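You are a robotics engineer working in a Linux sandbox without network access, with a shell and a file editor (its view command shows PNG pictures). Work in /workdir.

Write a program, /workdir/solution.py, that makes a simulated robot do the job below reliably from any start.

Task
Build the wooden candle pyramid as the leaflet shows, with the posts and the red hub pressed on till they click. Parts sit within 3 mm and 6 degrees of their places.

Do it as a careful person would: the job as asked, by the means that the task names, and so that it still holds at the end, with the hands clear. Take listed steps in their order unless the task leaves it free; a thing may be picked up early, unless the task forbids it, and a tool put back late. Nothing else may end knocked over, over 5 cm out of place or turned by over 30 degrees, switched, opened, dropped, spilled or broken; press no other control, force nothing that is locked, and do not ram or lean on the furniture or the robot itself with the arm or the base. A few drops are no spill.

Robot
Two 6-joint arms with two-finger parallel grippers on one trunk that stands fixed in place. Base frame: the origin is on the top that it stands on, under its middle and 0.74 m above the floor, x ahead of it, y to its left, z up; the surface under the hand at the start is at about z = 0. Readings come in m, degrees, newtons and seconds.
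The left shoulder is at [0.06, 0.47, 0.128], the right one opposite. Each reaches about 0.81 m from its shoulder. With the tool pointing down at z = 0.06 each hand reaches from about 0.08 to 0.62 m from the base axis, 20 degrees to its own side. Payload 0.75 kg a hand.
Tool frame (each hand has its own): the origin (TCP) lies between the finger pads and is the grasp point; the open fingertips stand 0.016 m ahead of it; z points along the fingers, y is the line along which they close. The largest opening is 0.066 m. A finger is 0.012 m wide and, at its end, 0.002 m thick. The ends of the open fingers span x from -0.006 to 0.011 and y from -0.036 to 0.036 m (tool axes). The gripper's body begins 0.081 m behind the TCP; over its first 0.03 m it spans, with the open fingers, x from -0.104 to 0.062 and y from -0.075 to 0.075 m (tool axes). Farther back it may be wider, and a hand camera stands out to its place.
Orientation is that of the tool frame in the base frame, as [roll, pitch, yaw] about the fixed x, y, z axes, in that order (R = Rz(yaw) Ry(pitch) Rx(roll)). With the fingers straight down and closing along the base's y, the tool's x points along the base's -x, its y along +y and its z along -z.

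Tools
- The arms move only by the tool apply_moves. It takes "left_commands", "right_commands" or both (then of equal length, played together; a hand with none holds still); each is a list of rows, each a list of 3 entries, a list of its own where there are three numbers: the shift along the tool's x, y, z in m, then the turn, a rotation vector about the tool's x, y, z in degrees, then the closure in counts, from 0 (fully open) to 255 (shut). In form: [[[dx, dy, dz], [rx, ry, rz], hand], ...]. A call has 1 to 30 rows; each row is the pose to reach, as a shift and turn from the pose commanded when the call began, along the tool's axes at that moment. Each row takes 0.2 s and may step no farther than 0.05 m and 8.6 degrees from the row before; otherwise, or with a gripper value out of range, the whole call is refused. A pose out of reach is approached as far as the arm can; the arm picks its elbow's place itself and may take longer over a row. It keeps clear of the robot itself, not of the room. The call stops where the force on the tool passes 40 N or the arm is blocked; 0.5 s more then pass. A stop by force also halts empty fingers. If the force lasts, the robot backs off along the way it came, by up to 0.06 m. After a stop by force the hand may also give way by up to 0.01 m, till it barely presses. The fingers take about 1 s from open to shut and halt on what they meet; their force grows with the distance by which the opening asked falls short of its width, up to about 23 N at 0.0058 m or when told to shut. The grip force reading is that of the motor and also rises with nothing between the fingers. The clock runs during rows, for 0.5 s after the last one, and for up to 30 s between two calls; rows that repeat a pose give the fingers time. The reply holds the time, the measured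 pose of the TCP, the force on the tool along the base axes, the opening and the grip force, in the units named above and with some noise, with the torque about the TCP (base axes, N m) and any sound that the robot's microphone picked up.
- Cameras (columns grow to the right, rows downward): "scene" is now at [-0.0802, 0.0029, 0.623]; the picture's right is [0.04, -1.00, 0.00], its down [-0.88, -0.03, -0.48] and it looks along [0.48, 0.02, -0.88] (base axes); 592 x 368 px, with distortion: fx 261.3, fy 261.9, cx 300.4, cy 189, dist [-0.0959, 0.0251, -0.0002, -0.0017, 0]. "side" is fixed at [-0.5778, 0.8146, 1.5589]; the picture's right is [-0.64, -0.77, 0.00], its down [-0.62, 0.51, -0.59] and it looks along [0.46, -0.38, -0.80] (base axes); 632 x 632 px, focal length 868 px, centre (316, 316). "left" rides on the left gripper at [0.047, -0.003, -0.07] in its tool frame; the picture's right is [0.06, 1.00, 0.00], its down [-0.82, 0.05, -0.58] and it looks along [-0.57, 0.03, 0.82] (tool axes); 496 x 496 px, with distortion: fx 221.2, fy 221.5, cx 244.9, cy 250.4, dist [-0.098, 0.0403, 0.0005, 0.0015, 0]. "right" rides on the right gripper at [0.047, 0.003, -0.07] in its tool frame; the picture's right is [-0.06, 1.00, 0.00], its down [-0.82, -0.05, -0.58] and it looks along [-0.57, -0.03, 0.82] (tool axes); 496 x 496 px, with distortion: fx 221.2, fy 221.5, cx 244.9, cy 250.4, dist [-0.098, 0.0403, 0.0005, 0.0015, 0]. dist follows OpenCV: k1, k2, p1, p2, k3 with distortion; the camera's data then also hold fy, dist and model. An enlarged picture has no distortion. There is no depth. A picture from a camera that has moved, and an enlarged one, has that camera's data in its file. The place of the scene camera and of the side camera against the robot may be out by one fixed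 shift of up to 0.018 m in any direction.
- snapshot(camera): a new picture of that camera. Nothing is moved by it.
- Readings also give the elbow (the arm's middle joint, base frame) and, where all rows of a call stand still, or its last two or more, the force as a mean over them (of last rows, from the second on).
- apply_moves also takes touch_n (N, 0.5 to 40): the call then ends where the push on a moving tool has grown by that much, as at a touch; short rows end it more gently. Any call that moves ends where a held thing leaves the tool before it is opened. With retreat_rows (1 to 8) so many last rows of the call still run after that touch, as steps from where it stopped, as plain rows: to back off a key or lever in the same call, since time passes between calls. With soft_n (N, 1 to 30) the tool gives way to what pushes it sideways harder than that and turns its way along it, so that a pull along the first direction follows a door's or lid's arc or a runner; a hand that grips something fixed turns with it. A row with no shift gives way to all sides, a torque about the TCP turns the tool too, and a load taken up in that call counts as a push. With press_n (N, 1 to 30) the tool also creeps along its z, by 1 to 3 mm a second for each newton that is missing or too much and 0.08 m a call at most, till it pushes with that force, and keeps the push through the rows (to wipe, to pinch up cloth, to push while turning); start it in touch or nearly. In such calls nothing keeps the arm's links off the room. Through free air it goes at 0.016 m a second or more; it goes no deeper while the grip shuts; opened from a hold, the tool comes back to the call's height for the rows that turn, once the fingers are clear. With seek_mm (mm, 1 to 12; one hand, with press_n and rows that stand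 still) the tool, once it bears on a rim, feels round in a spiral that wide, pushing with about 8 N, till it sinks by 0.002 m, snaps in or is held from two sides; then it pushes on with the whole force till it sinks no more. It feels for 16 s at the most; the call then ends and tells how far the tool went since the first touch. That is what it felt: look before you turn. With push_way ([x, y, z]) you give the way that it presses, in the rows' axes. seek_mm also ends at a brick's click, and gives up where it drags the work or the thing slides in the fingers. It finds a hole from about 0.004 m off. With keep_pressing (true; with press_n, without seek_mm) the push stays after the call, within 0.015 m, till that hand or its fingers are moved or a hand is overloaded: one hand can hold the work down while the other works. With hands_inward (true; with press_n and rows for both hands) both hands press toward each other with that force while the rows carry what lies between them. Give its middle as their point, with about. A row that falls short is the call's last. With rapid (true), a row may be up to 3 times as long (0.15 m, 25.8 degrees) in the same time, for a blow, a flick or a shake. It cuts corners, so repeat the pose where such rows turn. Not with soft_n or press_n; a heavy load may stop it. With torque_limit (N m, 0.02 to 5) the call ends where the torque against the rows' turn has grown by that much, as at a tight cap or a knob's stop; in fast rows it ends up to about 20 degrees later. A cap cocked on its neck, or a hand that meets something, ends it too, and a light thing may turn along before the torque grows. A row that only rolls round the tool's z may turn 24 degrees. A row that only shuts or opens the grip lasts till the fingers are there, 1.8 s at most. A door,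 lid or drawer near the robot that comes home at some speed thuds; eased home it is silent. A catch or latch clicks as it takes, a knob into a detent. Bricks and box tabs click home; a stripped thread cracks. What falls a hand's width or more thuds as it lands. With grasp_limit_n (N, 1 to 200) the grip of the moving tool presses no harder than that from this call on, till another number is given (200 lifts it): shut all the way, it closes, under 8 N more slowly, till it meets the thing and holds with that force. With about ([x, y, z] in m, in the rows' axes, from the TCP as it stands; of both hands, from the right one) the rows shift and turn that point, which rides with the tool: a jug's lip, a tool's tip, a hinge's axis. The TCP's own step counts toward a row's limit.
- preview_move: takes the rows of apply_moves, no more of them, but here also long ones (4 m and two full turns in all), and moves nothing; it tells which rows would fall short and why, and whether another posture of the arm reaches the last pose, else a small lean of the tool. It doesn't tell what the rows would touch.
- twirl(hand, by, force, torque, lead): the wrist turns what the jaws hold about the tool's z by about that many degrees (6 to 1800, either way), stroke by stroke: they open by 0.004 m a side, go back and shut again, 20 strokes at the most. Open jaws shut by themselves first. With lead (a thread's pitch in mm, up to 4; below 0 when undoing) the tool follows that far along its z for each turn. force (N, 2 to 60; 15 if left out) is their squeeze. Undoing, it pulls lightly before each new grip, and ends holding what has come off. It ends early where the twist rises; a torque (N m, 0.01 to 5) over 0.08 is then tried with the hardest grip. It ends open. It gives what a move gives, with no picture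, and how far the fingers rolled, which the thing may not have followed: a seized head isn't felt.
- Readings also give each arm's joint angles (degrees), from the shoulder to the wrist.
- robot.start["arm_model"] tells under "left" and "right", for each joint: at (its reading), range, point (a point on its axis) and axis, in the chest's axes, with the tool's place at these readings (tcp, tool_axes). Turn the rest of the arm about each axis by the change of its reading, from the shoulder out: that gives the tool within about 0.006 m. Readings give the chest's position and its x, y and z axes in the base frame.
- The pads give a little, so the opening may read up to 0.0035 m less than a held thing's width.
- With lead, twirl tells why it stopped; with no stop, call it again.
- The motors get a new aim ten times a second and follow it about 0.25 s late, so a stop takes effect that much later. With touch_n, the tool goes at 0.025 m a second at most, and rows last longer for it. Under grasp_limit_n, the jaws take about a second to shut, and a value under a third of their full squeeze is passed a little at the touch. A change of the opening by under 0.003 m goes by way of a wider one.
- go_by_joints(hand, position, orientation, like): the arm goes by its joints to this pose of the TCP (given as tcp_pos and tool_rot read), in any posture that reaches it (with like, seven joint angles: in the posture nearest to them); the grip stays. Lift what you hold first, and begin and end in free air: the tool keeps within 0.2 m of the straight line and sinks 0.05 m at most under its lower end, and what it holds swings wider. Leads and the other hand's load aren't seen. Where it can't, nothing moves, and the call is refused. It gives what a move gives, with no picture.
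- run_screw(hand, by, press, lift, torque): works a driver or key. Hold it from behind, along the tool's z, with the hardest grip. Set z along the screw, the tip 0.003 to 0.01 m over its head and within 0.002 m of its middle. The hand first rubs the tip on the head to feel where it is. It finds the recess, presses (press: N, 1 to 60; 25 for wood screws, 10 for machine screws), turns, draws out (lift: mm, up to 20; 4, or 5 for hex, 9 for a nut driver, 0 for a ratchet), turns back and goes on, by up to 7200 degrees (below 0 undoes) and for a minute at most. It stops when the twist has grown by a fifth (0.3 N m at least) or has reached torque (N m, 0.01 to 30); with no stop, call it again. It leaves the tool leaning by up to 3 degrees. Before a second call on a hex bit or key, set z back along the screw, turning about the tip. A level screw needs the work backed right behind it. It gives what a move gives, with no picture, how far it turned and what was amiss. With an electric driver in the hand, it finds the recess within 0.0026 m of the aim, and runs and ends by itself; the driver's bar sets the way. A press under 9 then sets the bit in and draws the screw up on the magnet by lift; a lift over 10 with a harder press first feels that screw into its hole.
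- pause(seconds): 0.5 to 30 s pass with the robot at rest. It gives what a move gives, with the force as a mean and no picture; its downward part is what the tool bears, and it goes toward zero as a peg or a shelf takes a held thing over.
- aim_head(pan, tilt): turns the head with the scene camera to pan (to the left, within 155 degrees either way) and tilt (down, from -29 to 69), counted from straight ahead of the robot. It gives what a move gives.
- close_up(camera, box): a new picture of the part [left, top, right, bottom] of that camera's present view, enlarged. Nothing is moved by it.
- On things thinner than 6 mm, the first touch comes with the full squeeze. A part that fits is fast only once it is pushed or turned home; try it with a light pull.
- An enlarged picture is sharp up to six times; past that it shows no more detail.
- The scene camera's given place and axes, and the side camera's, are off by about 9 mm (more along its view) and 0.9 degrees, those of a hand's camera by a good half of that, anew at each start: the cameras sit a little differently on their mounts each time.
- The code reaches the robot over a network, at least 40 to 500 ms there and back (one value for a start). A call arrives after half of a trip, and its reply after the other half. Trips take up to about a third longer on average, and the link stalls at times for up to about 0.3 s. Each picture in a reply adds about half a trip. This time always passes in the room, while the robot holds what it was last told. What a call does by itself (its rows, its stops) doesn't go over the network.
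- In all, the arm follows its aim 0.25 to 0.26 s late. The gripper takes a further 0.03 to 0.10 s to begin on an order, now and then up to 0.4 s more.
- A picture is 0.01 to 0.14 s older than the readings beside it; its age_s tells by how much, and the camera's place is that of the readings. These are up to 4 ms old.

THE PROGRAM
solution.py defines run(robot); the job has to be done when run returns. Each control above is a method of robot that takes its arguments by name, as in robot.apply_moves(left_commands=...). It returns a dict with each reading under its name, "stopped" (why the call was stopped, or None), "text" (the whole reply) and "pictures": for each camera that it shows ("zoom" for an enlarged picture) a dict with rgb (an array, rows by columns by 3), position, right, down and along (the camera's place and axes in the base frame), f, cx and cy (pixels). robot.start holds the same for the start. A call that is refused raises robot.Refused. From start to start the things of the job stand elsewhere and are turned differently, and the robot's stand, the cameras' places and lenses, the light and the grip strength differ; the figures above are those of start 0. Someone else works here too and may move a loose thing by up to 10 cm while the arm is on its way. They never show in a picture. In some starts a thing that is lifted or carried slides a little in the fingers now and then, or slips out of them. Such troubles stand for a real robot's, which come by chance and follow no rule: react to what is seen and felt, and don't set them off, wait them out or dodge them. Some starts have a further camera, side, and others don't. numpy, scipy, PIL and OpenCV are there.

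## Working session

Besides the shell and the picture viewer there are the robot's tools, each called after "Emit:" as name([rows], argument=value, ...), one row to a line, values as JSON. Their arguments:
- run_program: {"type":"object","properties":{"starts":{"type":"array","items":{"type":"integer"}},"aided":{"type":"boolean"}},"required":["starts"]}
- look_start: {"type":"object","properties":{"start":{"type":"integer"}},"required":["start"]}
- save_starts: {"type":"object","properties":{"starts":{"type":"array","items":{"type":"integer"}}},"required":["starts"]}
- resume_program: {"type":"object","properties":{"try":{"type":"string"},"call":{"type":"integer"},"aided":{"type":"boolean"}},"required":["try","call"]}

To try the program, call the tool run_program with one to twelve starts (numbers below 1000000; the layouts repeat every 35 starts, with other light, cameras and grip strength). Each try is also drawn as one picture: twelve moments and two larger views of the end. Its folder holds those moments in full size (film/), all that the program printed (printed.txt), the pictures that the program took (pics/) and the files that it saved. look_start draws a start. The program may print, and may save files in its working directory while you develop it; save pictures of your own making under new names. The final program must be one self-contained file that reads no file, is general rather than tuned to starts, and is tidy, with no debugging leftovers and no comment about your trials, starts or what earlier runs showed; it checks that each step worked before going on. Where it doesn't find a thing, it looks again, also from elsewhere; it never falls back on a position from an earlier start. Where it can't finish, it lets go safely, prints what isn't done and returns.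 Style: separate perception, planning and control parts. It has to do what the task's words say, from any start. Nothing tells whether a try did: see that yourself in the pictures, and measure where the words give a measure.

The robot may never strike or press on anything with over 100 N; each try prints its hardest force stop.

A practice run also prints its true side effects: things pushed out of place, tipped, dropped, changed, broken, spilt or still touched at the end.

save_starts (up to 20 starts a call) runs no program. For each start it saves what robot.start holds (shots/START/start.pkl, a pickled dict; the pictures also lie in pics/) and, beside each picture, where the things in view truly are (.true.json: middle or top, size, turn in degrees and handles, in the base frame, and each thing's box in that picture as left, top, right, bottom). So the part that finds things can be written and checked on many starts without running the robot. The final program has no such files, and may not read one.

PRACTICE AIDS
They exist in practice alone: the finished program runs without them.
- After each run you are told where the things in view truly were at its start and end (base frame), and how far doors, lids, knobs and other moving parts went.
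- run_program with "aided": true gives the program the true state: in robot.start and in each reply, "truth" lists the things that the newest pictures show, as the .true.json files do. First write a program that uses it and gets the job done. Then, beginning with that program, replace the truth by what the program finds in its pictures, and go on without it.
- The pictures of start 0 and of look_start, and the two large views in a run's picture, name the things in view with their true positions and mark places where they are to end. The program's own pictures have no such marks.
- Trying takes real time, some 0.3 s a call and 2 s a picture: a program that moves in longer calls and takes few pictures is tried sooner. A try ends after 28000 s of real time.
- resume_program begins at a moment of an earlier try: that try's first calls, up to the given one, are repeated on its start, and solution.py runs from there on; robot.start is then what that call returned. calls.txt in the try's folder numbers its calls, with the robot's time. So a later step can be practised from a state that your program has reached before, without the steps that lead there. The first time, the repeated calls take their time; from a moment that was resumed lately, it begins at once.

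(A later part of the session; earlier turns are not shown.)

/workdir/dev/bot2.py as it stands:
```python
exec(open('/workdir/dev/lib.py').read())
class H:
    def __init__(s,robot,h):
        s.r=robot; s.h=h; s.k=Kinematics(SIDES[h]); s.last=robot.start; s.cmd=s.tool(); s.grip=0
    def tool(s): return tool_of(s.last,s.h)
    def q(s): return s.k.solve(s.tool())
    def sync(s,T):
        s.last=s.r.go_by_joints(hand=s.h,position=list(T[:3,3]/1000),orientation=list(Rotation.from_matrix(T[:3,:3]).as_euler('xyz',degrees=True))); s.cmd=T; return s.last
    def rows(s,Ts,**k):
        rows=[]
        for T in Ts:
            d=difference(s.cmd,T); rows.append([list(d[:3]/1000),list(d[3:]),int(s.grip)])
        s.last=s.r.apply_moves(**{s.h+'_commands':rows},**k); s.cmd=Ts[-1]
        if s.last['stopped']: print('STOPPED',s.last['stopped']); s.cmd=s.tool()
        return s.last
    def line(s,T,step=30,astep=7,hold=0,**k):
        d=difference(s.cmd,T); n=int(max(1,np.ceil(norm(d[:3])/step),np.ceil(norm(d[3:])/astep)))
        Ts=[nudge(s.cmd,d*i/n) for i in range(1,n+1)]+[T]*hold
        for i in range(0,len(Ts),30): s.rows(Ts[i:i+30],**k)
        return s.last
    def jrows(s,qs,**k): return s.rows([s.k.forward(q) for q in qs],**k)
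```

```bash
cd /workdir; cat src/i_control.py dev/lib.py dev/exp.py dev/s_full1.py
```

```text
# ======================================================================================
# Control: the link to the robot, and the hands
# ======================================================================================

class Setback(Exception):
    """A step did not go as planned."""


class Rig:
    """Every call goes through here, so that the belief follows the readings."""

    def __init__(self, robot):
        self.robot, self.belief, self.reading = robot, Belief(), robot.start
        self.hands = {name: Hand(self, name) for name in SIDES}
        picture = robot.start['pictures']['scene']
        mast = Body(self.belief).put(None, np.eye(4), (8, 8, 8, 0.1, 0.1, 0.1))
        self.head = Camera(self.belief, 'scene', picture).put(mast, np.eye(4), (6, 6, 9, 1, 1, 1))
        self.head.link = camera_frame(picture)

    def call(self, name, **arguments):
        reply = getattr(self.robot, name)(**arguments)
        if 'left_tcp_pos' in reply:
            self.reading = reply
            for hand in self.hands.values():
                hand.follow(hand.read_pose())
        return reply


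class Hand(Body):
    """One gripper. Poses given to it are true ones; it allows for offsets, sag and friction."""

    FULL_GAP = 66
    WANDER = (0.5, 0.5, 0.5, 0.2, 0.2, 0.2)
    RUN_UP = np.array([0.3, 0.8, 0.8, 0.5, 0.5, 0.5])

    def __init__(self, rig, name):
        super().__init__(rig.belief)
        self.rig, self.name, self.kinematics = rig, name, Kinematics(SIDES[name])
        self.arm = Linkage(rig.belief, self.kinematics)
        self.put(self.arm, np.eye(4), self.WANDER)
        self.link = shift(0.9, 0.2, 0.9)
        self.follow(self.read_pose())
        picture = rig.reading['pictures'][name]
        self.camera = Camera(rig.belief, name, picture).put(self, np.eye(4), (5, 5, 5, 0.5, 0.5, 0.5))
        self.camera.link = inverse(self.read_pose()) @ camera_frame(picture)
        self.drag, self.learnt = np.zeros(6), np.zeros((2, 6))
        self.order, self.closure, self.load = None, 0, None

    def read(self, what):
        return np.array(self.rig.reading[f'{self.name}_{what}'], float)

    def read_pose(self):
        return pose(Rotation.from_euler('xyz', self.read('tool_rot'), degrees=True).as_matrix(), 1000 * self.read('tcp_pos'))

    @property
    def gap(self):
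        return round(1000 * float(self.read('finger_gap')), 1)

    def follow(self, read_pose):
        joints = self.kinematics.solve(read_pose)
        if joints is not None:
            self.fade(np.exp(-max(np.abs(joints - self.arm.joints).max() - 0.2, 0) / 25), self.WANDER)
            self.arm.joints = joints

    def joints(self):
        """The posture in which an ideal arm would hold the tool where this one does."""
        return self.kinematics.solve(self.world())

    def shapes(self):
        tool = self.world()
        frames = self.kinematics.frames(self.arm.joints + self.arm.offsets)
        return [(make_fingers(round(2 * self.gap) / 2), tool), (PALM, tool), *zip(LINKS, frames)]

    def take_over(self):
        """Makes the commanded pose a known one: the present. Only in free air."""
        self.order = self.kinematics.forward(self.arm.joints - self.lag(self.arm.joints))
        self.rig.call('go_by_joints', hand=self.name, position=list(self.order[:3, 3] / 1000),
                      orientation=list(Rotation.from_matrix(self.order[:3, :3]).as_euler('xyz', degrees=True)),
                      like=list(self.read('joint angles')))

    def send(self, orders, **options):
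        """Plays commanded poses, as the motors read them."""
        for first in range(0, len(orders), 30):
            steps = [difference(self.order, order) for order in orders[first:first + 30]]
            rows = [[list(step[:3] / 1000), list(step[3:]), self.closure] for step in steps]
            reply = self.rig.call('apply_moves', **{f'{self.name}_commands': rows}, **options)
            self.order = self.read_pose() if reply['stopped'] else orders[first + len(rows) - 1]
            if reply['stopped']:
                break
        return reply

    def lag(self, joints):
        """How far from its aim each joint rests, through sag and the friction of its last motion."""
        lever = norm((carry(self.kinematics.forward(joints), -110 * Z) - self.kinematics.shoulder)[:2]) / 1000
        sag, friction = np.array([(0, 2.2 * lever, 0.47, 0, 0.1, 0), (0.12, 0.2 + 1.25 * lever, 0.52, 0.16, 0.16, 0.17)])
        return sag - friction * self.drag + (self.learnt * (1 + np.outer((1, -1), self.drag)) / 2).sum(0)

    def motor_joints(self, tool):
        """What the joints read when the true tool is at this pose."""
        joints = self.kinematics.solve(tool @ inverse(self.link @ self.frame))
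        if joints is None:
            raise Setback('a pose is out of reach')
        return joints - self.arm.offsets

    def play(self, postures, steady=False, **options):
        """Leads the joints through these readings; if steady, they keep leaning the same way."""
        orders = [self.order]
        for last, joints in zip([self.arm.joints] + postures, postures):
            if not steady:
                self.drag = np.clip(self.drag + (joints - last) / 0.12, -1, 1)
            step = difference(orders[-1], self.kinematics.forward(joints - self.lag(joints)))
            count = int(max(norm(step[:3]) / 48, norm(step[3:]) / 8.3)) + 1
            orders += [nudge(orders[-1], step * (k + 1) / count) for k in range(count)]
        return self.send(orders[1:], **options)

    def move(self, postures, rate=0.3):
        """Goes through these postures in free air, and learns from where it comes to rest."""
        reply = self.play(postures + postures[-1:])
        if reply['stopped']:
            raise Setback(f'the {self.name} arm was stopped: {reply["stopped"]}')
        miss = np.clip(self.arm.joints - postures[-1], -1, 1)
        self.learnt = self.learnt + rate * miss * (np.outer((1, -1), self.drag) > 0.5)

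    def approach(self, tool, way, rate=0.6):
        """Comes to the pose along this way, with a run-up that takes up every joint's friction."""
        goal = self.motor_joints(tool)
        change = goal - self.motor_joints(moved(tool, -way))
        start = goal - np.where(change < -0.3 * self.RUN_UP, -1, 1) * np.maximum(np.abs(change), self.RUN_UP)
        self.move([start, start, start, goal], rate)

    def push(self, tools, **options):
        """Goes on from an approach, perhaps into contact."""
        return self.play([self.motor_joints(tool) for tool in tools], steady=True, **options)

    def line(self, tool, stride):
        start = self.world()
        step = difference(start, tool)
        count = int(max(norm(step[:3]), 4 * norm(step[3:])) / stride) + 1
        return [nudge(start, step * (k + 1) / count) for k in range(count)]

    def glide(self, tool, stride=12):
        self.move([self.motor_joints(step) for step in self.line(tool, stride)])

    def travel(self, postures):
        """Follows a route, easing in and out of each leg."""
        tools, last = [], self.joints()
        for joints in postures:
            count = int(max(joint_travel(joints - last) / 30, np.abs(joints - last).max() / 6)) + 2
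            shares = np.arange(1, count + 1) / count
            tools += [self.kinematics.forward(last + (joints - last) * share)
                      for share in shares - 0.06 * np.sin(2 * np.pi * shares)]
            last = joints
        self.move([self.motor_joints(tool) for tool in tools], 0.15)

    def set_gap(self, gap, **options):
        self.closure = int(np.clip(round(255 * (1 - gap / self.FULL_GAP)), 0, 255))
        return self.send([self.order] * (2 + int(abs(gap - self.gap) / 12)), **options)
import glob, pickle, time, sys, os, json
for _f in sorted(glob.glob('/workdir/src/*.py')):
    exec(compile(open(_f).read(), _f, 'exec'))
np.set_printoptions(precision=2, suppress=True, linewidth=200)
def tile(ims, path, size=330, cols=4):
    out=[]
    for im in ims:
        s=size/max(im.shape[:2]); im=cv2.resize(im,None,fx=s,fy=s,interpolation=cv2.INTER_AREA if s<1 else cv2.INTER_CUBIC)
        c=np.zeros((size,size,3),np.uint8); c[:min(size,im.shape[0]),:min(size,im.shape[1])]=im[:size,:size]; out.append(c)
    cols=min(cols,len(out))
    while len(out)%cols: out.append(out[0]*0)
    cv2.imwrite(path,np.vstack([np.hstack(out[i:i+cols]) for i in range(0,len(out),cols)])[:,:,::-1])
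def draw(view, bodies, im=None, colour=(0,255,255), others=(), text=None):
    im=view.rgb.copy() if im is None else im
    for solid,frame in bodies:
        o=Outline(view,solid,frame,others,count=600)
        for p in o.pixels: cv2.circle(im,tuple(np.round(p*16).astype(int)),10,colour,-1,cv2.LINE_AA,4)
    if text: cv2.putText(im,text,(4,18),0,0.6,(255,255,0),2)
    return im
def cam_of(p): 
    u,_,vt=np.linalg.svd(np.c_[p['right'],p['down'],p['along']]); return pose(u@vt,np.array(p['position'])*1000)
def tool_of(r,h): return pose(Rotation.from_euler('xyz',r[h+'_tool_rot'],degrees=True).as_matrix(),np.array(r[h+'_tcp_pos'])*1000)
def truth_of(i):
    T={}
    for c in ('scene','side','left','right'):
        p=f'/workdir/shots/{i}/pics/000_{c}.true.json'
        if os.path.exists(p):
            j=json.load(open(p)); j=j if isinstance(j,list) else j.get('things',j)
            for t in j: T[(t['name'],tuple(t['centre']))]=t
    return list(T.values())
"""experiment harness: aided start, real perception/control"""
exec(open('/workdir/dev/lib.py').read())
KINDS={'pyramid base':BASE,'turntable':TURNTABLE,'wooden snowman':SNOWMAN,'small red candle':CANDLE,'red crossbar':CROSSBAR,'wooden vane':VANE,'turned post':POST}
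LOG=open('log.txt','w'); MOVES=[]
def log(*a): print(*a,file=LOG,flush=True)
def truth_frame(t):
    c=np.array(t['centre'])*1000; k=KINDS[t['name']]
    if k is VANE:
        R=rot(Z*t['yaw'])@(rot(Y*t['tilt']) if t['tilt']<15 else rot(X*-33))
        return pose(R,c-R@[46,0,3])
    return shift(c[0],c[1],c[2]-t['size'][2]*500)@spin(t['yaw'])
_fit=Eyes.fit; NFIT=[0]
def fit_logged(self,camera,view,body,turning=False):
    prior=self.belief.between(camera,body)[0]; t=time.time(); f=_fit(self,camera,view,body,turning); NFIT[0]+=1
    log(f'  fit {NFIT[0]} {camera.name} {body.kind.name} sup {f.support:.2f} n {f.count:.0f} sur {f.surprise:.1f}',difference(prior,f.frame),f'{time.time()-t:.1f}s')
    os.makedirs('fits',exist_ok=True)
    cv2.imwrite(f'fits/{NFIT[0]:03d}.jpg',draw(view,[(body.kind.solid,f.frame)],others=self.others(camera,body),text=f'{NFIT[0]} {body.kind.name} {f.support:.2f}')[:,:,::-1])
    return f
Eyes.fit=fit_logged
REAL={}; T00=time.time(); _call=Rig.call; NCALL=[0]
def call_logged(self,name,**k):
    before={h:x.arm.joints for h,x in self.hands.items()}; t0=time.time(); r=_call(self,name,**k); NCALL[0]+=1; REAL.setdefault(name,[]).append(time.time()-t0)
    if name=='apply_moves':
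        h='left' if 'left_commands' in k else 'right'; x=self.hands[h]
        MOVES.append(dict(h=h,n=NCALL[0],before=before[h],after=x.arm.joints,orders=[x.kinematics.solve(nudge(x.order,np.r_[np.array(w[0])*1000,w[1]])) for w in k[h+'_commands']],F=r[h+'_ft_force'],t=r['time']))
        extra=[l for l in r['text'].split('\n') if not l.startswith(('left','right','time','chest','head'))]
        if extra: log('  TEXT',NCALL[0],extra)
    return r
Rig.call=call_logged
class Exp:
    def __init__(s,robot,extra=()):
        s.rig=Rig(robot); s.things=[]; s.eyes=Eyes(s.rig,s.things); s.walls=(780,-600); s.L,s.R=s.rig.hands['left'],s.rig.hands['right']
        for t in robot.start['truth']:
            k=KINDS[t['name']]; s.add(k,truth_frame(t),(1.5,1.5,.1,.05,.05,2) if k is not VANE else (3,3,1,3,3,3))
        for k,f in extra: s.add(k,f,(8,8,.1,.05,.05,3))
        s.base=s.all(BASE)[0]
    def add(s,k,f,d):
        b=Body(s.rig.belief,k).put(None,f,d); b.slack=((8,8,.1,.05,.05,8),None); s.things.append(b); return b
    def all(s,k): return [t for t in s.things if t.kind is k]
    def space(s,hand,gap=None,skip=(),load=True):
        sh=[(t.kind.solid,t.world()) for t in s.things if t not in skip and t is not hand.load]+[(STAND,np.eye(4))]
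        sh+=[x for h in s.rig.hands.values() if h is not hand for x in h.shapes()]
        pts=carry(hand.load.frame,hand.load.kind.cloud) if load and hand.load else np.zeros((0,3))
        return Space(hand.kinematics,sh,s.walls,hand.gap if gap is None else gap,pts)
    def go(s,hand,tool):
        t=time.time(); sp=s.space(hand); q=hand.kinematics.solve(tool); way=sp.route(hand.joints(),q)
        log('go',hand.name,tool[:3,3],q,'room',round(sp.room(hand.joints()),1),round(sp.room(q),1),'vias',way and len(way),f'{time.time()-t:.1f}s')
        hand.travel(way); s.err(hand,tool)
        if hand.load: hand.load.loosen((.3,.1,.3,.2,.6,.2),np.eye(4))
    def err(s,hand,tool,tag=''):
        w=hand.world(); log('  at',NCALL[0],tag,w[:3,3]-tool[:3,3],rotvec(w[:3,:3]@tool[:3,:3].T),'F',hand.read('ft_force'),'gap',hand.gap,hand.read('grip_force'))
    def park(s,hand): s.go(hand,pose(aimed(-12*SIDES[hand.name],10),(350,420*SIDES[hand.name],235)))
    def setup(s):
        for h in (s.L,s.R): h.take_over(); s.park(h); log('mount',s.eyes.find_mount(h),difference(np.eye(4),h.camera.frame))
    def calibrate(s,h):
        b=s.base.world()[:3,3]; a=bearing(b-h.kinematics.shoulder)
        for dy,p,d in((45,15,150),(0,35,200),(-45,15,150)):
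            s.go(h,pose(aimed(a+dy,p),b-heading(a+dy)*d*.75+Z*170)); s.eyes.look(h.camera,s.base); log('offsets',h.arm.offsets)
    def truth(s,name=None):
        for t in s.rig.reading.get('truth',[]):
            if name in t['name']: log('  TRUTH',t['name'],np.array(t['centre'])*1000,t['yaw'],t['tilt'])
    def scene(s,pts,m=10): return s.eyes.take(s.rig.head,s.rig.head.box_round(np.atleast_2d(pts),m))
    def shot(s,name,bodies,cam=None):
        cam=cam or s.rig.head; v=s.eyes.frame(cam,bodies,15); cv2.imwrite(f'shot_{name}.jpg',v.rgb[:,:,::-1])
    def done(s): log('REAL',round(time.time()-T00),'cpu',round(time.process_time()),{k:(len(v),round(sum(v))) for k,v in REAL.items()}); pickle.dump(MOVES,open('moves.pkl','wb'))
    def best(s,hand,tools,ways,gap,skip=()):
        sp=s.space(hand,gap,skip,False); out=[]
        for T in tools:
            q=hand.kinematics.solve(T); r=min(sp.room_along(T,w(T),8) for w in ways)
            if r>0: out.append((r*.5-.03*abs(q[3])-.03*abs(q[5])-.1*max(0,40-q[2])-.1*max(0,40-q[4]),T))
        log('  options',len(out),'of',len(tools)); return max(out,key=lambda o:o[0])[1]
    def pick(s,hand,part,tools,gap,hover=45,force=None):
        T=s.best(hand,tools,[lambda T:-hover*T[:3,2],lambda T:Z*30],gap); grip=inverse(part.world())@T
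        hand.set_gap(gap); s.go(hand,T@shift(z=-hover)); s.eyes.look(hand.camera,part)
        def target():
            W=part.world()@grip
            return pose(T[:3,:3],W[:3,3]) if part.kind not in(VANE,CROSSBAR) else W
        hand.approach(target()@shift(z=-18),14*target()[:3,2]); s.err(hand,target()@shift(z=-18),'near'); s.eyes.look(hand.camera,part)
        hand.push([target()@shift(z=z) for z in(-12,-6,0,0)]); s.err(hand,target(),'grasp')
        hand.set_gap(0,**({} if force is None else dict(grasp_limit_n=force))); s.err(hand,target(),'closed')
        part.put(hand,inverse(hand.world())@part.world(),(1.2,1,1.2,2,3,2),np.eye(4)); hand.load=part; part.slack=((3,1,3,2,7,2),np.eye(4))
        hand.glide(moved(hand.world(),Z*35),8); s.err(hand,hand.world(),'lifted'); s.eyes.look(hand.camera,part)
        log('  in hand',difference(np.eye(4),inverse(part.frame)),'tilt',tilt_of(part.world()))
    def release(s,hand,parent,gap,way=None):
        part=hand.load; hand.set_gap(gap); s.err(hand,hand.world(),'opened')
        part.put(parent,inverse(parent.world())@part.world() if parent else part.world(),(1.5,1.5,3,3,3,3)); hand.load=None; part.slack=((3,3,5,5,5,8),None)
        hand.glide(moved(hand.world(),-45*hand.world()[:3,2] if way is None else way),10); s.eyes.look(hand.camera,part); log('  placed',difference(np.eye(4),part.frame)); s.truth(part.kind.name)
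    def align(s,hand,parent,seat,above,tol=.5,turn=1.2,n=5):
        """seat: frame in parent; bring the load's origin `above` mm over it"""
        part=hand.load
        def target():
            S=parent.world()@seat
            if part.kind not in (VANE,CROSSBAR): S=S@spin(yaw_of(inverse(S)@part.world()))
            return moved(S,Z*above)@inverse(part.frame)
        for i in range(n):
            hand.approach(target(),-14*Z)
            if i<1: s.eyes.look(hand.camera,part,parent)
            w=part.world(); W=target()@part.frame; e=np.r_[w[:3,3]-W[:3,3],rotvec(w[:3,:3]@W[:3,:3].T)]; log('  align',NCALL[0],i,e,'sd',np.sqrt(np.diag(s.rig.belief.between(parent,part)[1])),hand.drag)
            if norm(e[:2])<tol and norm(e[3:5])<turn and abs(e[2])<2.5: break
        return target
    def push(s,hand,parent,seat,depths,target,above,until=None):
        part=hand.load; T=target(); last=above
        for d in depths:
            r=hand.push([moved(T,Z*(z-above)) for z in list(np.linspace(last,d,int(abs(last-d)/4)+2)[1:])+[d]]); last=d
            w=part.world(); S=parent.world()@seat
            log('  push',NCALL[0],d,'->',w[:3,3]-S[:3,3],round(tilt_of(part.world()),1),'F',hand.read('ft_force'),hand.gap,r['stopped'])
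            if 'snap' in r['text']: break
        return (w[:3,3]-S[:3,3])[2]
def upright(part,z,pitch,depth=4): 
    return [moved(pose(aimed(y,pitch)),carry(part.world(),Z*z))@shift(-1,0,-depth) for y in range(-180,180,10)]
def places(hand,S,yaws=range(-180,180,10)): return [S@spin(y)@inverse(hand.load.frame) for y in yaws]

def _names(): return {id(v):k for k,v in globals().items() if isinstance(v,(type,Kind,Solid)) and not k.startswith('_')}
def save(obj,robot,tag):
    names=_names()
    class P(pickle.Pickler):
        def persistent_id(s,o): return 'robot' if o is robot else names.get(id(o))
    with open(f'ck_{NCALL[0]}.pkl','wb') as f: P(f).dump((obj,NCALL[0],NFIT[0]))
    log('CHECKPOINT',tag,NCALL[0])
def load(robot,path):
    class U(pickle.Unpickler):
        def persistent_load(s,n): return robot if n=='robot' else globals()[n]
    obj,NCALL[0],NFIT[0]=U(open('/workdir/runs/'+path,'rb')).load(); return obj
def fit_round(e,hand,part,z,depth,gap,parent,seat,above,depths,pitch=30,keep=False):
    log('=====',part.kind.name)
    e.pick(hand,part,upright(part,z,pitch,depth),gap); S=parent.world()@seat
    T=e.best(hand,[T for T in places(hand,S)],[lambda T:Z*50,lambda T:-45*T[:3,2]],gap)
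    e.go(hand,moved(T,Z*(above+25))); e.eyes.look(hand.camera,part,parent)
    tg=e.align(hand,parent,seat,above,tol=.8,n=4)
    e.push(hand,parent,seat,depths,tg,above); e.eyes.look(hand.camera,part,parent); log('  seated',difference(parent.world()@seat,part.world())); e.shot(f'{NCALL[0]}',[part])
    if not keep: e.release(hand,parent,gap)
exec(open('/workdir/dev/exp.py').read())
def along(part,x,z,yaws,pitches): return [part.world()@pose(aimed(y,p),(x,0,z))@shift(-2,0,-16) for y in yaws for p in pitches]
def run(robot):
    e=Exp(robot,[(LEAFLET,shift(578,172)),(RACK,shift(418,305)),(HUB,shift(372,-495))]); R,L=e.R,e.L
    try:
        e.setup(); e.calibrate(R)
        t=e.all(TURNTABLE)[0]
        fit_round(e,R,t,50,4,40,e.base,shift(z=WASHER_TOP),17,(9,-2))
        seats=sorted([shift(x,0,PLATE_TOP) for x in (-74,74)],key=lambda p:-norm((e.base.world()@p)[:3,3]-R.kinematics.shoulder))
        for m,p in zip(e.all(POST),seats): fit_round(e,R,m,52,4,36,e.base,p,17,(9,2,-1,-4,-8,-12),pitch=20)
        fit_round(e,R,e.all(CANDLE)[0],38,6,32,e.base,shift(0,-82,CUP_FLOOR),15,(7,3,0,-3),pitch=20)
        e.park(R); e.calibrate(L); bar=e.all(CROSSBAR)[0]; log('===== bar')
        e.pick(L,bar,along(bar,0,5,(0,180),(20,)),40)
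        seat=max([shift(z=PLATE_TOP+POST_SHOULDER)@spin(a) for a in (0,180)],key=lambda s:e.space(L).room_at(moved(e.base.world()@s,Z*60)@inverse(bar.frame))-.01*abs((L.kinematics.solve(e.base.world()@s@inverse(bar.frame)))[5]))
        e.go(L,moved(e.base.world()@seat,Z*75)@inverse(bar.frame)); e.eyes.look(L.camera,bar,t,e.base,*e.all(POST))
        seat=inverse(t.world())@e.base.world()@seat
        tg=e.align(L,t,seat,55,tol=.8,n=4); e.push(L,t,seat,(44,21),tg,55); e.eyes.look(L.camera,bar,t,e.base,*e.all(POST)); log(difference(e.base.world(),bar.world()))
        e.push(L,t,seat,(12,3,-2),lambda:moved(tg(),-34*Z),21); e.shot('bar',[bar]); e.release(L,e.base,40); e.park(L)
        hub=e.all(HUB)[0]; e.eyes.look(e.rig.head,hub)
        fit_round(e,R,hub,26,10,34,t,shift(z=138),19,(10,4,0,-3,-6,-9,-13,-18,-23),pitch=20); e.park(R)
        e.shot('hub',[hub]); e.shot('hubside',[hub],L.camera)
        v=e.all(VANE)[3]
        for v in (e.all(VANE)[2],e.all(VANE)[3]):
            log('===== vane'); v.slack=((5,5,4,6,8,6),None)
            e.pick(L,v,along(v,1,3.5,(180,),(20,)),22); 
            H=hub.world(); seat=min([spin(a)@shift(SLOT_RING,0,HUB_TOP) for a in range(0,360,60)],key=lambda s:abs(wrap(yaw_of(H@s)-bearing(L.kinematics.shoulder-H[:3,3])))+1000*any(norm((H@s)[:3,3]-o.world()[:3,3])<8 for o in e.all(VANE)))
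            e.go(L,moved(H@seat,Z*40)@inverse(v.frame)); view=e.eyes.frame(L.camera,[hub,v]); e.eyes.measure(L.camera,view,v); hub.loosen((.1,.1,.1,.1,.1,20)); e.eyes.measure(L.camera,view,hub,True)
            tg=e.align(L,hub,seat,16,tol=.45,n=6); z=e.push(L,hub,seat,(8,),tg,16)
            if z>10:
                r=L.send([L.order]*2,press_n=8,seek_mm=3,push_way=list(-Z@L.order[:3,:3])); L.order=L.read_pose(); log('seek',difference(hub.world()@seat,v.world()))
            else: e.push(L,hub,seat,(2,-2),lambda:moved(tg(),-8*Z),8)
            e.eyes.look(L.camera,v,hub); log('  seated',difference(hub.world()@seat,v.world())); e.shot(f'v{NCALL[0]}',[hub,v]); e.release(L,hub,17)
    finally: e.done()
```

```bash
cd /workdir; ls runs; tail -40 solution.py; ls runs/019_*; for d in runs/019_*; do echo $d; head -c 1500 $d/printed.txt; done
```

```text
001_start0
003_start0
004_start0
005_start0
006_start0
007_start0
008_start0
008_start5
008_start8
009_start0
009_start3
010_start0
011_start0
012_start0
013_start0
014_start0
015_start0
016_start0
017_start0
018_start0
019_start0
019_start3
019_start5
exec(open('/workdir/dev/bot2.py').read())
def run(robot):
    h,sg='right',-1
    b=H(robot,'left'); b.sync(pose(aimed(0),(300,400,230)))
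    a=H(robot,h)
    T=pose(aimed(55,25),(392,-12,180)); r=a.sync(T); q0=a.k.solve(T)
    f=open('log.txt','w'); rng=np.random.default_rng(0)
    def show(tag,r,q=q0):
        t=tool_of(r,h); G=a.k.forward(q)
        print(tag,a.k.solve(t)-q,'xyz',difference(shift(*G[:3,3])@spin(55),t)[:3],'rot',difference(G,t)[3:],file=f)
    B=q0-np.array([.5,1,2,-1,-2.5,1])
    for i in range(8): show('same ',a.jrows([B,B,B,q0,q0]))
    for i in range(8): q=q0+rng.normal(0,.03,6); show('tiny ',a.jrows([B,B,B,q,q]),q)
    for i in range(8): q=q0+rng.normal(0,.2,6); show('small',a.jrows([B,B,B,q,q]),q)
    for i in range(6): show('long ',a.jrows([B,B,B]+[q0]*8))
    U=moved(T,Z*20)
    for i in range(8): show('trans',a.rows([U,U,U,T,T]))
    for i in range(8): V=moved(T,rng.normal(0,1,3)); show('tr+- ',a.rows([moved(V,[3,-3,20])]*3+[V,V]),a.k.solve(V))
    C=q0-np.array([2,3,5,-4,-7,4])
    for i in range(8): q=q0+rng.normal(0,.2,6); show('big  ',a.jrows([(C+q0)/2,C,C,C,q,q],rapid=True),q)
runs/019_start0:
calls.txt
film
film.png
log.txt
pics
printed.txt
solution.py

runs/019_start3:
calls.txt
film
film.png
log.txt
pics
printed.txt
solution.py

runs/019_start5:
calls.txt
film
film.png
log.txt
pics
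printed.txt
solution.py
runs/019_start0
runs/019_start3
runs/019_start5
```

```bash
cd /workdir; for d in runs/019_start3 runs/019_start5 runs/019_start0; do echo $d; cut -c1-150 $d/log.txt; done; cat dev/bot2.py
```

```text
runs/019_start3
same  [ 0.06  0.41  0.71 -0.09 -0.32  0.18] xyz [-1.09  0.34 -8.3 ] rot [0.04 0.8  0.09]
same  [-0.26  0.44  0.26  0.37  0.11 -0.5 ] xyz [-0.88 -1.35 -6.2 ] rot [-0.24  0.8  -0.09]
same  [-0.09  0.41  0.05 -0.01  0.24 -0.44] xyz [-0.59 -0.9  -4.7 ] rot [ 0.03  0.7  -0.36]
same  [-0.29  0.56 -0.13  0.5   0.38 -0.59] xyz [-0.3  -1.31 -5.2 ] rot [-0.34  0.8  -0.09]
same  [-0.29  0.67 -0.23  0.5   0.48 -0.59] xyz [-0.16 -1.34 -5.7 ] rot [-0.34  0.9  -0.09]
same  [-0.07  0.63  0.13  0.14  0.45 -0.41] xyz [-1.33 -0.2  -7.7 ] rot [-0.12  1.2  -0.27]
same  [-0.27  0.34  0.82  0.42 -0.15 -0.64] xyz [-2.11 -1.35 -8.6 ] rot [-0.28  1.   -0.18]
same  [-0.14  0.28  0.65  0.07 -0.03 -0.44] xyz [-1.92 -1.1  -7.1 ] rot [-0.02  0.9  -0.27]
tiny  [-0.24  0.34  0.3   0.36  0.27 -0.48] xyz [-1.62 -1.19 -5.73] rot [-0.24  0.9  -0.1 ]
tiny  [-0.14  0.31  0.17  0.27  0.44 -0.38] xyz [-1.71 -0.5  -4.79] rot [-0.2   0.91 -0.13]
tiny  [-0.14  0.36  0.6   0.6   0.02 -0.55] xyz [-1.79  0.47 -7.54] rot [-0.49  0.96 -0.13]
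tiny  [-0.22  0.32  0.89  0.54 -0.41 -0.58] xyz [-1.52 -0.5  -8.55] rot [-0.4   0.79 -0.11]
tiny  [ 0.03  0.35  0.3  -0.05  0.09 -0.28] xyz [-0.99  0.19 -5.54] rot [ 0.02  0.73 -0.33]
tiny  [ 0.01  0.4   0.26  0.07  0.04 -0.25] xyz [-0.68  0.37 -5.78] rot [-0.08  0.7  -0.23]
tiny  [ 0.14  0.45 -0.23  0.03  0.6   0.4 ] xyz [-0.71  1.54 -3.74] rot [-0.1   0.82  0.28]
tiny  [-0.09  0.32  0.01  0.34  0.3  -0.44] xyz [-0.71  0.14 -3.65] rot [-0.27  0.63 -0.2 ]
small [-0.12  0.5  -0.2   0.18  0.36 -0.26] xyz [-0.08 -0.65 -4.12] rot [-0.12  0.66 -0.06]
small [-0.11  0.7  -0.41  0.03  0.59 -0.1 ] xyz [ 0.11 -0.99 -5.  ] rot [-0.    0.87  0.02]
small [-0.02  0.96 -0.12  0.03  0.27 -0.3 ] xyz [ 0.32 -0.14 -9.08] rot [-0.04  1.12 -0.26]
small [ 0.    0.38  0.32  0.23  0.2  -0.12] xyz [-1.43  0.75 -6.12] rot [-0.22  0.89 -0.02]
small [ 0.01  0.72 -0.01 -0.01  0.18 -0.25] xyz [ 0.06  0.05 -7.27] rot [-0.01  0.89 -0.25]
small [-0.1   0.23  0.76  0.33 -0.15 -0.33] xyz [-2.    0.07 -7.1 ] rot [-0.27  0.83 -0.08]
small [0.11 0.66 0.2  0.09 0.25 0.09] xyz [-0.94  1.43 -8.21] rot [-0.14  1.11  0.04]
small [-0.12  0.34  0.39  0.09  0.09 -0.35] xyz [-1.38 -0.88 -6.09] rot [-0.05  0.82 -0.19]
long  [-0.31  0.56  1.11  0.07 -0.37 -0.24] xyz [ -2.29  -2.83 -12.4 ] rot [0.04 1.3  0.09]
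long  [-0.26  0.6   0.31  0.24  0.1  -0.63] xyz [-0.9  -1.85 -8.1 ] rot [-0.12  1.   -0.27]
long  [-0.44  0.8  -0.29  0.56  0.41 -0.75] xyz [ 0.34 -2.57 -6.5 ] rot [-0.34  0.9  -0.09]
long  [-0.31  0.78  0.45  0.36  0.08 -0.74] xyz [ -1.2   -1.94 -10.8 ] rot [-0.22  1.3  -0.27]
long  [-0.26  0.76  0.06  0.29  0.48 -0.57] xyz [-1.15 -1.66 -8.6 ] rot [-0.18  1.3  -0.18]
long  [-0.29  0.73  0.56  0.31 -0.08 -0.6 ] xyz [ -1.12  -1.88 -10.8 ] rot [-0.18  1.2  -0.18]
trans [-0.24  0.76  0.94  0.29 -0.29 -0.55] xyz [ -1.77  -1.48 -13.3 ] rot [-0.18  1.4  -0.18]
trans [-0.25  0.73  0.65  0.29 -0.18 -0.56] xyz [ -1.13  -1.52 -11.3 ] rot [-0.18  1.2  -0.18]
trans [-0.23  0.67  0.73  0.28 -0.19 -0.53] xyz [ -1.38  -1.34 -11.2 ] rot [-0.18  1.2  -0.18]
trans [-0.22  0.71  0.51  0.28 -0.02 -0.53] xyz [ -1.16  -1.3  -10.4 ] rot [-0.18  1.2  -0.18]
trans [-0.18  0.77  1.07  0.26 -0.43 -0.49] xyz [ -1.75  -0.98 -14.1 ] rot [-0.18  1.4  -0.18]
trans [-0.17  0.63  0.71  0.26 -0.23 -0.47] xyz [ -1.23  -0.86 -10.6 ] rot [-0.18  1.1  -0.18]
trans [-0.18  0.66  1.39  0.27 -0.85 -0.49] xyz [ -1.67  -0.93 -14.6 ] rot [-0.18  1.2  -0.18]
trans [-0.19  0.67  0.85  0.27 -0.42 -0.5 ] xyz [ -1.11  -1.02 -11.7 ] rot [-0.18  1.1  -0.18]
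tr+-  [-0.24  0.7   0.34  0.3  -0.13 -0.55] xyz [-0.24 -1.43 -8.96] rot [-0.18  0.9  -0.18]
tr+-  [-0.18  0.84 -0.01  0.27  0.17 -0.48] xyz [ 0.19 -0.97 -8.49] rot [-0.18  1.   -0.18]
tr+-  [-0.23  0.88 -0.24  0.18  0.26 -0.48] xyz [ 0.72 -1.77 -7.47] rot [-0.08  0.9  -0.18]
tr+-  [-0.14  1.01 -0.55  0.25  0.44 -0.43] xyz [ 1.32 -0.64 -6.92] rot [-0.18  0.9  -0.18]
tr+-  [-0.32  0.91 -0.2   0.33  0.4  -0.63] xyz [ 0.17 -2.14 -8.22] rot [-0.18  1.1  -0.18]
tr+-  [-0.11  0.71  0.21  0.11  0.39 -0.34] xyz [-1.37 -0.7  -8.9 ] rot [-0.08  1.3  -0.18]
tr+-  [-0.39  0.75  0.37  0.24  0.19 -0.66] xyz [ -1.29  -3.11 -10.12] rot [-0.08  1.3  -0.18]
tr+-  [-0.52  0.46 -0.14  0.31  0.59 -0.8 ] xyz [-1.07 -4.13 -4.46] rot [-0.08  0.9  -0.18]
big   [ 0.24 -0.08  0.56  0.16  0.27 -0.26] xyz [-2.8   2.88 -3.27] rot [-0.26  0.73 -0.4 ]
big   [ 0.01 -0.1   1.05  0.24 -0.38 -0.15] xyz [-2.49  0.86 -5.46] rot [-0.22  0.57 -0.03]
big   [ 0.06  0.57 -0.03  0.1   0.43 -0.16] xyz [-0.76  0.96 -6.01] rot [-0.13  0.96 -0.17]
big   [-0.4   0.61 -0.13  0.29  0.24 -0.6 ] xyz [ 0.09 -3.1  -5.51] rot [-0.11  0.71 -0.09]
big   [-0.08  0.53  0.28  0.42 -0.29 -0.51] xyz [ 0.47  0.52 -6.71] rot [-0.35  0.51 -0.23]
big   [-0.31  0.34 -0.3   0.49  0.73 -0.66] xyz [-1.   -1.47 -2.38] rot [-0.33  0.75 -0.16]
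big   [-0.11  0.63 -0.06  0.27  0.28 -0.35] xyz [-0.14 -0.23 -6.24] rot [-0.21  0.84 -0.12]
big   [-0.21  0.96 -0.7   0.55  0.33 -0.61] xyz [ 2.16 -0.46 -5.21] rot [-0.41  0.57 -0.16]
runs/019_start5
same  [-0.19  0.38  0.25  0.25  0.28 -0.21] xyz [-1.42 -1.11 -5.8 ] rot [-0.16  0.9   0.09]
same  [-0.2   0.34  0.01  0.32  0.36 -0.15] xyz [-0.89 -0.99 -3.9 ] rot [-0.22  0.7   0.18]
same  [-0.07  0.39 -0.09  0.08  0.5  -0.01] xyz [-0.93 -0.41 -4.  ] rot [-0.06  0.8   0.09]
same  [-0.1   0.43 -0.06  0.16  0.43  0.02] xyz [-0.79 -0.43 -4.5 ] rot [-0.12  0.8   0.18]
same  [ 0.03  0.37  0.33 -0.19  0.1   0.19] xyz [-1.13 -0.3  -6.  ] rot [0.14 0.8  0.09]
same  [-0.12  0.38  0.39 -0.05 -0.08  0.09] xyz [-0.8  -1.29 -6.3 ] rot [0.08 0.7  0.18]
same  [-0.11  0.39  0.21  0.06  0.1   0.05] xyz [-0.73 -0.88 -5.4 ] rot [-0.02  0.7   0.18]
same  [-0.07  0.46 -0.08 -0.14  0.31  0.09] xyz [-0.34 -1.09 -4.5 ] rot [0.14 0.7  0.09]
tiny  [-0.01  0.45  0.25 -0.06  0.1   0.1 ] xyz [-0.81 -0.26 -6.23] rot [0.05 0.8  0.08]
tiny  [-0.23  0.37  0.44  0.32 -0.1  -0.5 ] xyz [-0.91 -1.28 -6.49] rot [-0.2   0.71 -0.13]
tiny  [-0.1   0.49  0.09  0.06  0.28  0.11] xyz [-0.79 -0.78 -5.84] rot [-0.02  0.86  0.23]
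tiny  [-0.14  0.54 -0.24  0.38  0.5  -0.41] xyz [-0.31 -0.14 -4.45] rot [-0.3   0.79 -0.11]
tiny  [-0.19  0.53  0.15  0.25  0.16 -0.35] xyz [-0.57 -1.11 -6.44] rot [-0.16  0.83 -0.06]
tiny  [-0.31  0.58 -0.29  0.34  0.62 -0.48] xyz [-0.52 -1.96 -4.68] rot [-0.2   0.91 -0.04]
tiny  [-0.22  0.56 -0.24  0.34  0.51 -0.35] xyz [-0.31 -1.12 -4.64] rot [-0.23  0.82  0.01]
tiny  [-0.19  0.55 -0.15  0.06  0.43 -0.23] xyz [-0.39 -1.72 -5.05] rot [ 0.01  0.82 -0.02]
small [-0.06  0.35 -0.02  0.18  0.24 -0.47] xyz [-0.4  -0.02 -3.62] rot [-0.15  0.56 -0.33]
small [ 0.01  0.52  0.23  0.19  0.03 -0.25] xyz [-0.46  0.69 -6.7 ] rot [-0.19  0.78 -0.17]
small [-0.17  0.83 -0.06  0.12  0.35 -0.29] xyz [-0.24 -1.27 -8.28] rot [-0.06  1.12 -0.08]
small [-0.05  0.45 -0.13 -0.02  0.28  0.04] xyz [-0.07 -0.5  -3.92] rot [0.02 0.59 0.07]
small [-0.    0.81  0.03 -0.03  0.35  0.03] xyz [-0.55 -0.13 -8.67] rot [0.01 1.19 0.02]
small [-0.13  0.36  0.48  0.18  0.1  -0.2 ] xyz [-1.71 -0.7  -6.9 ] rot [-0.13  0.93  0.01]
small [ 0.07  0.59 -0.03 -0.18  0.35  0.09] xyz [-0.52  0.14 -6.11] rot [ 0.12  0.91 -0.05]
small [-0.21  0.41  0.58  0.27 -0.06 -0.33] xyz [-1.51 -1.21 -7.79] rot [-0.17  0.92 -0.01]
long  [-0.1   0.7  -0.14  0.05  0.34  0.06] xyz [-0.01 -0.86 -6.5 ] rot [-0.02  0.9   0.18]
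long  [-0.16  0.7  -0.18  0.23  0.38 -0.17] xyz [-0.01 -0.86 -6.3 ] rot [-0.16  0.9   0.09]
long  [-0.2   0.69 -0.44  0.25  0.66 -0.21] xyz [ 0.   -1.22 -4.8 ] rot [-0.16  0.9   0.09]
long  [-0.04  0.74  0.26 -0.12  0.2   0.01] xyz [-0.93 -0.77 -9.3 ] rot [ 0.1  1.2 -0. ]
long  [-0.11  0.73 -0.08  0.09  0.45 -0.05] xyz [-0.57 -0.76 -7.3 ] rot [-0.06  1.1   0.09]
long  [-0.12  0.71 -0.02  0.16  0.51 -0.01] xyz [-0.98 -0.69 -7.6 ] rot [-0.12  1.2   0.18]
trans [-0.07  0.74 -0.16  0.03  0.43  0.1 ] xyz [-0.18 -0.61 -6.8 ] rot [-0.02  1.    0.18]
trans [-0.07  0.78 -0.18  0.03  0.5   0.1 ] xyz [-0.32 -0.59 -7.2 ] rot [-0.02  1.1   0.18]
trans [-0.09  0.73 -0.12  0.04  0.39  0.08] xyz [-0.2  -0.75 -7.  ] rot [-0.02  1.    0.18]
trans [-0.08  0.73 -0.01  0.04  0.29  0.09] xyz [-0.26 -0.67 -7.5 ] rot [-0.02  1.    0.18]
trans [-0.06  0.81 -0.08  0.03  0.37  0.11] xyz [-0.24 -0.53 -8.  ] rot [-0.02  1.1   0.18]
trans [-0.06  0.81 -0.04  0.03  0.33  0.11] xyz [-0.24 -0.53 -8.2 ] rot [-0.02  1.1   0.18]
trans [-0.06  0.8   0.27  0.02  0.23  0.11] xyz [ -1.02  -0.47 -10.  ] rot [-0.02  1.3   0.18]
trans [-0.04  0.81  0.17  0.01  0.23  0.13] xyz [-0.63 -0.32 -9.4 ] rot [-0.02  1.2   0.18]
tr+-  [-0.14  0.94 -0.19  0.1   0.45 -0.09] xyz [-0.02 -1.04 -8.66] rot [-0.06  1.2   0.09]
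tr+-  [-0.18  0.91 -0.04  0.13  0.33 -0.13] xyz [-0.16 -1.34 -9.19] rot [-0.06  1.2   0.09]
tr+-  [-0.13  1.02 -0.01  0.05  0.39  0.04] xyz [ -0.38  -1.08 -10.57] rot [-0.02  1.4   0.18]
tr+-  [-0.17  1.09  0.27  0.12  0.15 -0.13] xyz [ -0.52  -1.32 -12.72] rot [-0.06  1.5   0.09]
tr+-  [-0.02  0.97  0.26  0.06  0.17  0.04] xyz [ -0.68  -0.05 -11.52] rot [-0.06  1.4   0.09]
tr+-  [-0.17  0.77 -0.06  0.01  0.29 -0.08] xyz [-0.1  -1.64 -7.6 ] rot [0.04 1.   0.09]
tr+-  [-0.21  0.87 -0.07  0.02  0.31 -0.12] xyz [-0.01 -1.97 -8.52] rot [0.04 1.1  0.09]
tr+-  [-0.09  0.47  0.24  0.09  0.19 -0.03] xyz [-1.01 -0.55 -6.56] rot [-0.06  0.9   0.09]
big   [ 0.12  0.19  0.09  0.13  0.26 -0.16] xyz [-0.94  1.62 -2.87] rot [-0.18  0.54 -0.21]
big   [-0.15  0.1   0.55  0.25 -0.17 -0.39] xyz [-1.26 -0.72 -4.36] rot [-0.17  0.47 -0.13]
big   [ 0.01  0.07  0.36  0.07  0.04 -0.29] xyz [-1.3   0.33 -3.11] rot [-0.07  0.46 -0.26]
big   [-0.22  0.43 -0.12  0.43  0.22 -0.49] xyz [ 0.07 -0.79 -3.71] rot [-0.31  0.51 -0.09]
big   [ 0.01  0.46 -0.06  0.31  0.32 -0.46] xyz [-0.37  1.03 -4.61] rot [-0.29  0.71 -0.32]
big   [0.03 0.21 0.3  0.02 0.04 0.03] xyz [-0.96  0.39 -4.18] rot [-0.05  0.55  0.02]
big   [-0.04  0.63 -0.34  0.13  0.26 -0.22] xyz [ 0.91  0.01 -4.34] rot [-0.11  0.54 -0.12]
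big   [-0.13  0.71 -0.36  0.23  0.33 -0.3 ] xyz [ 0.78 -0.57 -5.01] rot [-0.17  0.67 -0.07]
runs/019_start0
same  [ 0.13  0.36 -0.1  -0.19  0.53  0.21] xyz [-1.02  0.75 -3.7 ] rot [ 0.1  0.8 -0. ]
same  [ 0.11  0.37  0.2  -0.13  0.03  0.06] xyz [-0.46  0.66 -5.  ] rot [ 0.06  0.6  -0.09]
same  [-0.13  0.63 -0.71  0.33  0.88 -0.17] xyz [ 0.17 -0.25 -2.8 ] rot [-0.26  0.8   0.09]
same  [-0.12  0.65 -0.04  0.37  0.4  -0.29] xyz [-0.58 -0.04 -6.7 ] rot [-0.3  1.   0. ]
same  [-0.03  0.62  0.55  0.1   0.04 -0.08] xyz [-1.5   0.05 -9.8 ] rot [-0.1  1.2  0. ]
same  [-0.07  0.62 -0.08  0.12  0.56 -0.13] xyz [-0.99 -0.33 -6.4 ] rot [-0.1  1.1  0. ]
same  [-0.1   0.62 -0.38  0.02  0.76 -0.1 ] xyz [-0.59 -0.9  -4.7 ] rot [-0.  1.  0.]
same  [ 0.05  0.63 -0.07  0.01  0.24 -0.06] xyz [ 0.02  0.5  -6.1 ] rot [-0.04  0.8  -0.09]
tiny  [-0.07  0.61  0.16  0.05  0.23 -0.19] xyz [-0.78 -0.48 -7.43] rot [-0.04  1.   -0.1 ]
tiny  [-0.25  0.56  0.16  0.45  0.2  -0.39] xyz [-0.73 -1.03 -6.89] rot [-0.32  0.91  0.05]
tiny  [-0.    0.62  0.15 -0.09  0.09 -0.19] xyz [-0.27 -0.3  -7.24] rot [ 0.07  0.86 -0.23]
tiny  [-0.07  0.73 -0.63  0.24  0.6  -0.28] xyz [ 0.88  0.08 -3.85] rot [-0.2   0.69 -0.11]
tiny  [-0.15  0.73 -0.3   0.3   0.31 -0.25] xyz [ 0.66 -0.61 -5.64] rot [-0.21  0.73  0.03]
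tiny  [-0.17  0.76 -0.36  0.29  0.31 -0.34] xyz [ 0.9  -0.84 -5.58] rot [-0.2   0.71 -0.04]
tiny  [-0.32  0.8  -0.1   0.43  0.34 -0.57] xyz [-0.08 -1.8  -7.64] rot [-0.27  1.02 -0.08]
tiny  [-0.12  0.76  0.28 -0.07  0.07 -0.38] xyz [-0.62 -1.39 -9.55] rot [ 0.09  1.12 -0.29]
small [-0.21  0.39  0.21  0.33  0.27 -0.41] xyz [-1.29 -1.01 -5.62] rot [-0.22  0.86 -0.06]
small [-0.01  0.65  0.28  0.25  0.26 -0.21] xyz [-1.24  0.75 -8.6 ] rot [-0.25  1.17 -0.07]
small [-0.11  0.74  0.14  0.    0.24 -0.  ] xyz [-0.63 -1.05 -8.58] rot [0.02 1.12 0.11]
small [-0.23  0.22  0.62  0.38 -0.15 -0.49] xyz [-1.53 -1.03 -6.12] rot [-0.26  0.69 -0.11]
small [ 0.07  0.69  0.18 -0.13  0.02  0.05] xyz [-0.12  0.3  -7.97] rot [ 0.07  0.89 -0.07]
small [-0.23  0.37  0.03  0.55  0.25 -0.64] xyz [-0.6  -0.53 -4.2 ] rot [-0.41  0.63 -0.17]
small [-0.17  0.67 -0.42  0.05  0.57 -0.23] xyz [ 0.19 -1.56 -4.61] rot [ 0.02  0.81 -0.05]
small [-0.3   0.48 -0.1   0.25  0.14 -0.49] xyz [ 0.26 -2.17 -4.29] rot [-0.11  0.52 -0.1 ]
long  [-0.12  0.75  0.25 -0.08 -0.   -0.08] xyz [-0.25 -1.39 -9.1 ] rot [ 0.1  1.  -0. ]
long  [-0.28  0.78 -0.05  0.29  0.18 -0.31] xyz [ 0.24 -1.91 -7.6 ] rot [-0.16  0.9   0.09]
long  [-0.1   0.8  -0.41  0.2   0.61 -0.1 ] xyz [ 0.15 -0.39 -6.1 ] rot [-0.16  1.    0.09]
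long  [-0.2   0.82  0.47  0.18 -0.19 -0.27] xyz [ -0.38  -1.37 -11.  ] rot [-0.1  1.1  0. ]
long  [-0.31  0.78 -0.15  0.18  0.47 -0.28] xyz [-0.36 -2.45 -7.4 ] rot [-0.06  1.1   0.09]
long  [-0.06  0.8  -0.15  0.01  0.25 -0.06] xyz [ 0.4  -0.57 -7.3 ] rot [ 0.   0.9 -0. ]
trans [ 0.    0.84 -0.04 -0.07  0.29  0.12] xyz [-0.11 -0.2  -8.5 ] rot [0.04 1.1  0.09]
trans [ 0.03  0.81  0.16 -0.08  0.12  0.15] xyz [-0.28  0.05 -9.3 ] rot [0.04 1.1  0.09]
trans [ 0.03  0.84  0.17 -0.08  0.19  0.14] xyz [-0.5   0.02 -9.7 ] rot [0.04 1.2  0.09]
trans [ 0.03  0.86 -0.   -0.08  0.24  0.15] xyz [-0.06  0.08 -8.8 ] rot [0.04 1.1  0.09]
trans [ 0.04  0.8   0.13 -0.09  0.17  0.16] xyz [-0.34  0.13 -9.  ] rot [0.04 1.1  0.09]
trans [ 0.04  0.85 -0.25 -0.08  0.4   0.16] xyz [ 0.3   0.09 -7.3 ] rot [0.04 1.   0.09]
trans [ 0.04  0.86  0.2  -0.09  0.34  0.16] xyz [ -1.06   0.11 -10.3 ] rot [0.04 1.4  0.09]
trans [ 0.03  0.86  0.18 -0.08  0.16  0.15] xyz [-0.42  0.07 -9.9 ] rot [0.04 1.2  0.09]
tr+-  [ 0.04  0.84  0.01 -0.04  0.05  0.05] xyz [ 0.5   0.3  -8.46] rot [ 0.   0.9 -0. ]
tr+-  [-0.13  0.94 -0.12 -0.01  0.17 -0.03] xyz [ 0.64 -1.26 -8.79] rot [0.04 1.   0.09]
tr+-  [-0.17  1.1  -0.55  0.05  0.55 -0.18] xyz [ 1.05 -1.54 -7.97] rot [0.  1.1 0. ]
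tr+-  [-0.11  1.15 -0.14  0.03  0.18 -0.12] xyz [  0.83  -0.98 -10.72] rot [0.  1.2 0. ]
tr+-  [-0.23  1.07 -0.57  0.08  0.6  -0.25] xyz [ 0.92 -1.98 -7.62] rot [0.  1.1 0. ]
tr+-  [-0.17  0.85 -0.03  0.05  0.39 -0.19] xyz [-0.43 -1.51 -8.7 ] rot [0.  1.2 0. ]
tr+-  [-0.05  0.85 -0.02 -0.    0.38 -0.06] xyz [-0.41 -0.54 -8.72] rot [0.  1.2 0. ]
tr+-  [-0.14  0.55 -0.02  0.05  0.37 -0.16] xyz [-0.63 -1.27 -5.86] rot [-0.   0.9  0. ]
big   [-0.15  0.95 -0.95  0.13  0.75 -0.41] xyz [ 1.67 -1.07 -4.07] rot [-0.08  0.73 -0.21]
big   [-0.29  0.44 -0.54  0.51  0.78 -0.8 ] xyz [-0.28 -1.25 -1.86] rot [-0.35  0.67 -0.31]
big   [0.17 0.43 0.01 0.2  0.02 0.07] xyz [ 0.26  2.28 -4.31] rot [-0.25  0.46  0.01]
big   [ 0.22  0.95 -1.02  0.13  0.89  0.23] xyz [ 1.52  2.54 -3.81] rot [-0.22  0.81  0.09]
big   [ 0.07  0.21  0.06  0.12  0.14 -0.23] xyz [-0.43  1.11 -2.71] rot [-0.15  0.41 -0.23]
big   [ 0.02  0.45 -0.3  -0.02  0.61  0.13] xyz [-0.51  0.1  -3.28] rot [-0.    0.75  0.11]
big   [ 0.07  0.    0.41  0.15  0.03 -0.04] xyz [-1.47  1.15 -2.84] rot [-0.17  0.44 -0.03]
big   [-0.1   0.6  -0.38  0.29  0.45 -0.21] xyz [ 0.35 -0.14 -4.01] rot [-0.23  0.67  0.02]
exec(open('/workdir/dev/lib.py').read())
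class H:
    def __init__(s,robot,h):
        s.r=robot; s.h=h; s.k=Kinematics(SIDES[h]); s.last=robot.start; s.cmd=s.tool(); s.grip=0
    def tool(s): return tool_of(s.last,s.h)
    def q(s): return s.k.solve(s.tool())
    def sync(s,T):
        s.last=s.r.go_by_joints(hand=s.h,position=list(T[:3,3]/1000),orientation=list(Rotation.from_matrix(T[:3,:3]).as_euler('xyz',degrees=True))); s.cmd=T; return s.last
    def rows(s,Ts,**k):
        rows=[]
        for T in Ts:
            d=difference(s.cmd,T); rows.append([list(d[:3]/1000),list(d[3:]),int(s.grip)])
        s.last=s.r.apply_moves(**{s.h+'_commands':rows},**k); s.cmd=Ts[-1]
        if s.last['stopped']: print('STOPPED',s.last['stopped']); s.cmd=s.tool()
        return s.last
    def line(s,T,step=30,astep=7,hold=0,**k):
        d=difference(s.cmd,T); n=int(max(1,np.ceil(norm(d[:3])/step),np.ceil(norm(d[3:])/astep)))
        Ts=[nudge(s.cmd,d*i/n) for i in range(1,n+1)]+[T]*hold
        for i in range(0,len(Ts),30): s.rows(Ts[i:i+30],**k)
        return s.last
    def jrows(s,qs,**k): return s.rows([s.k.forward(q) for q in qs],**k)
```

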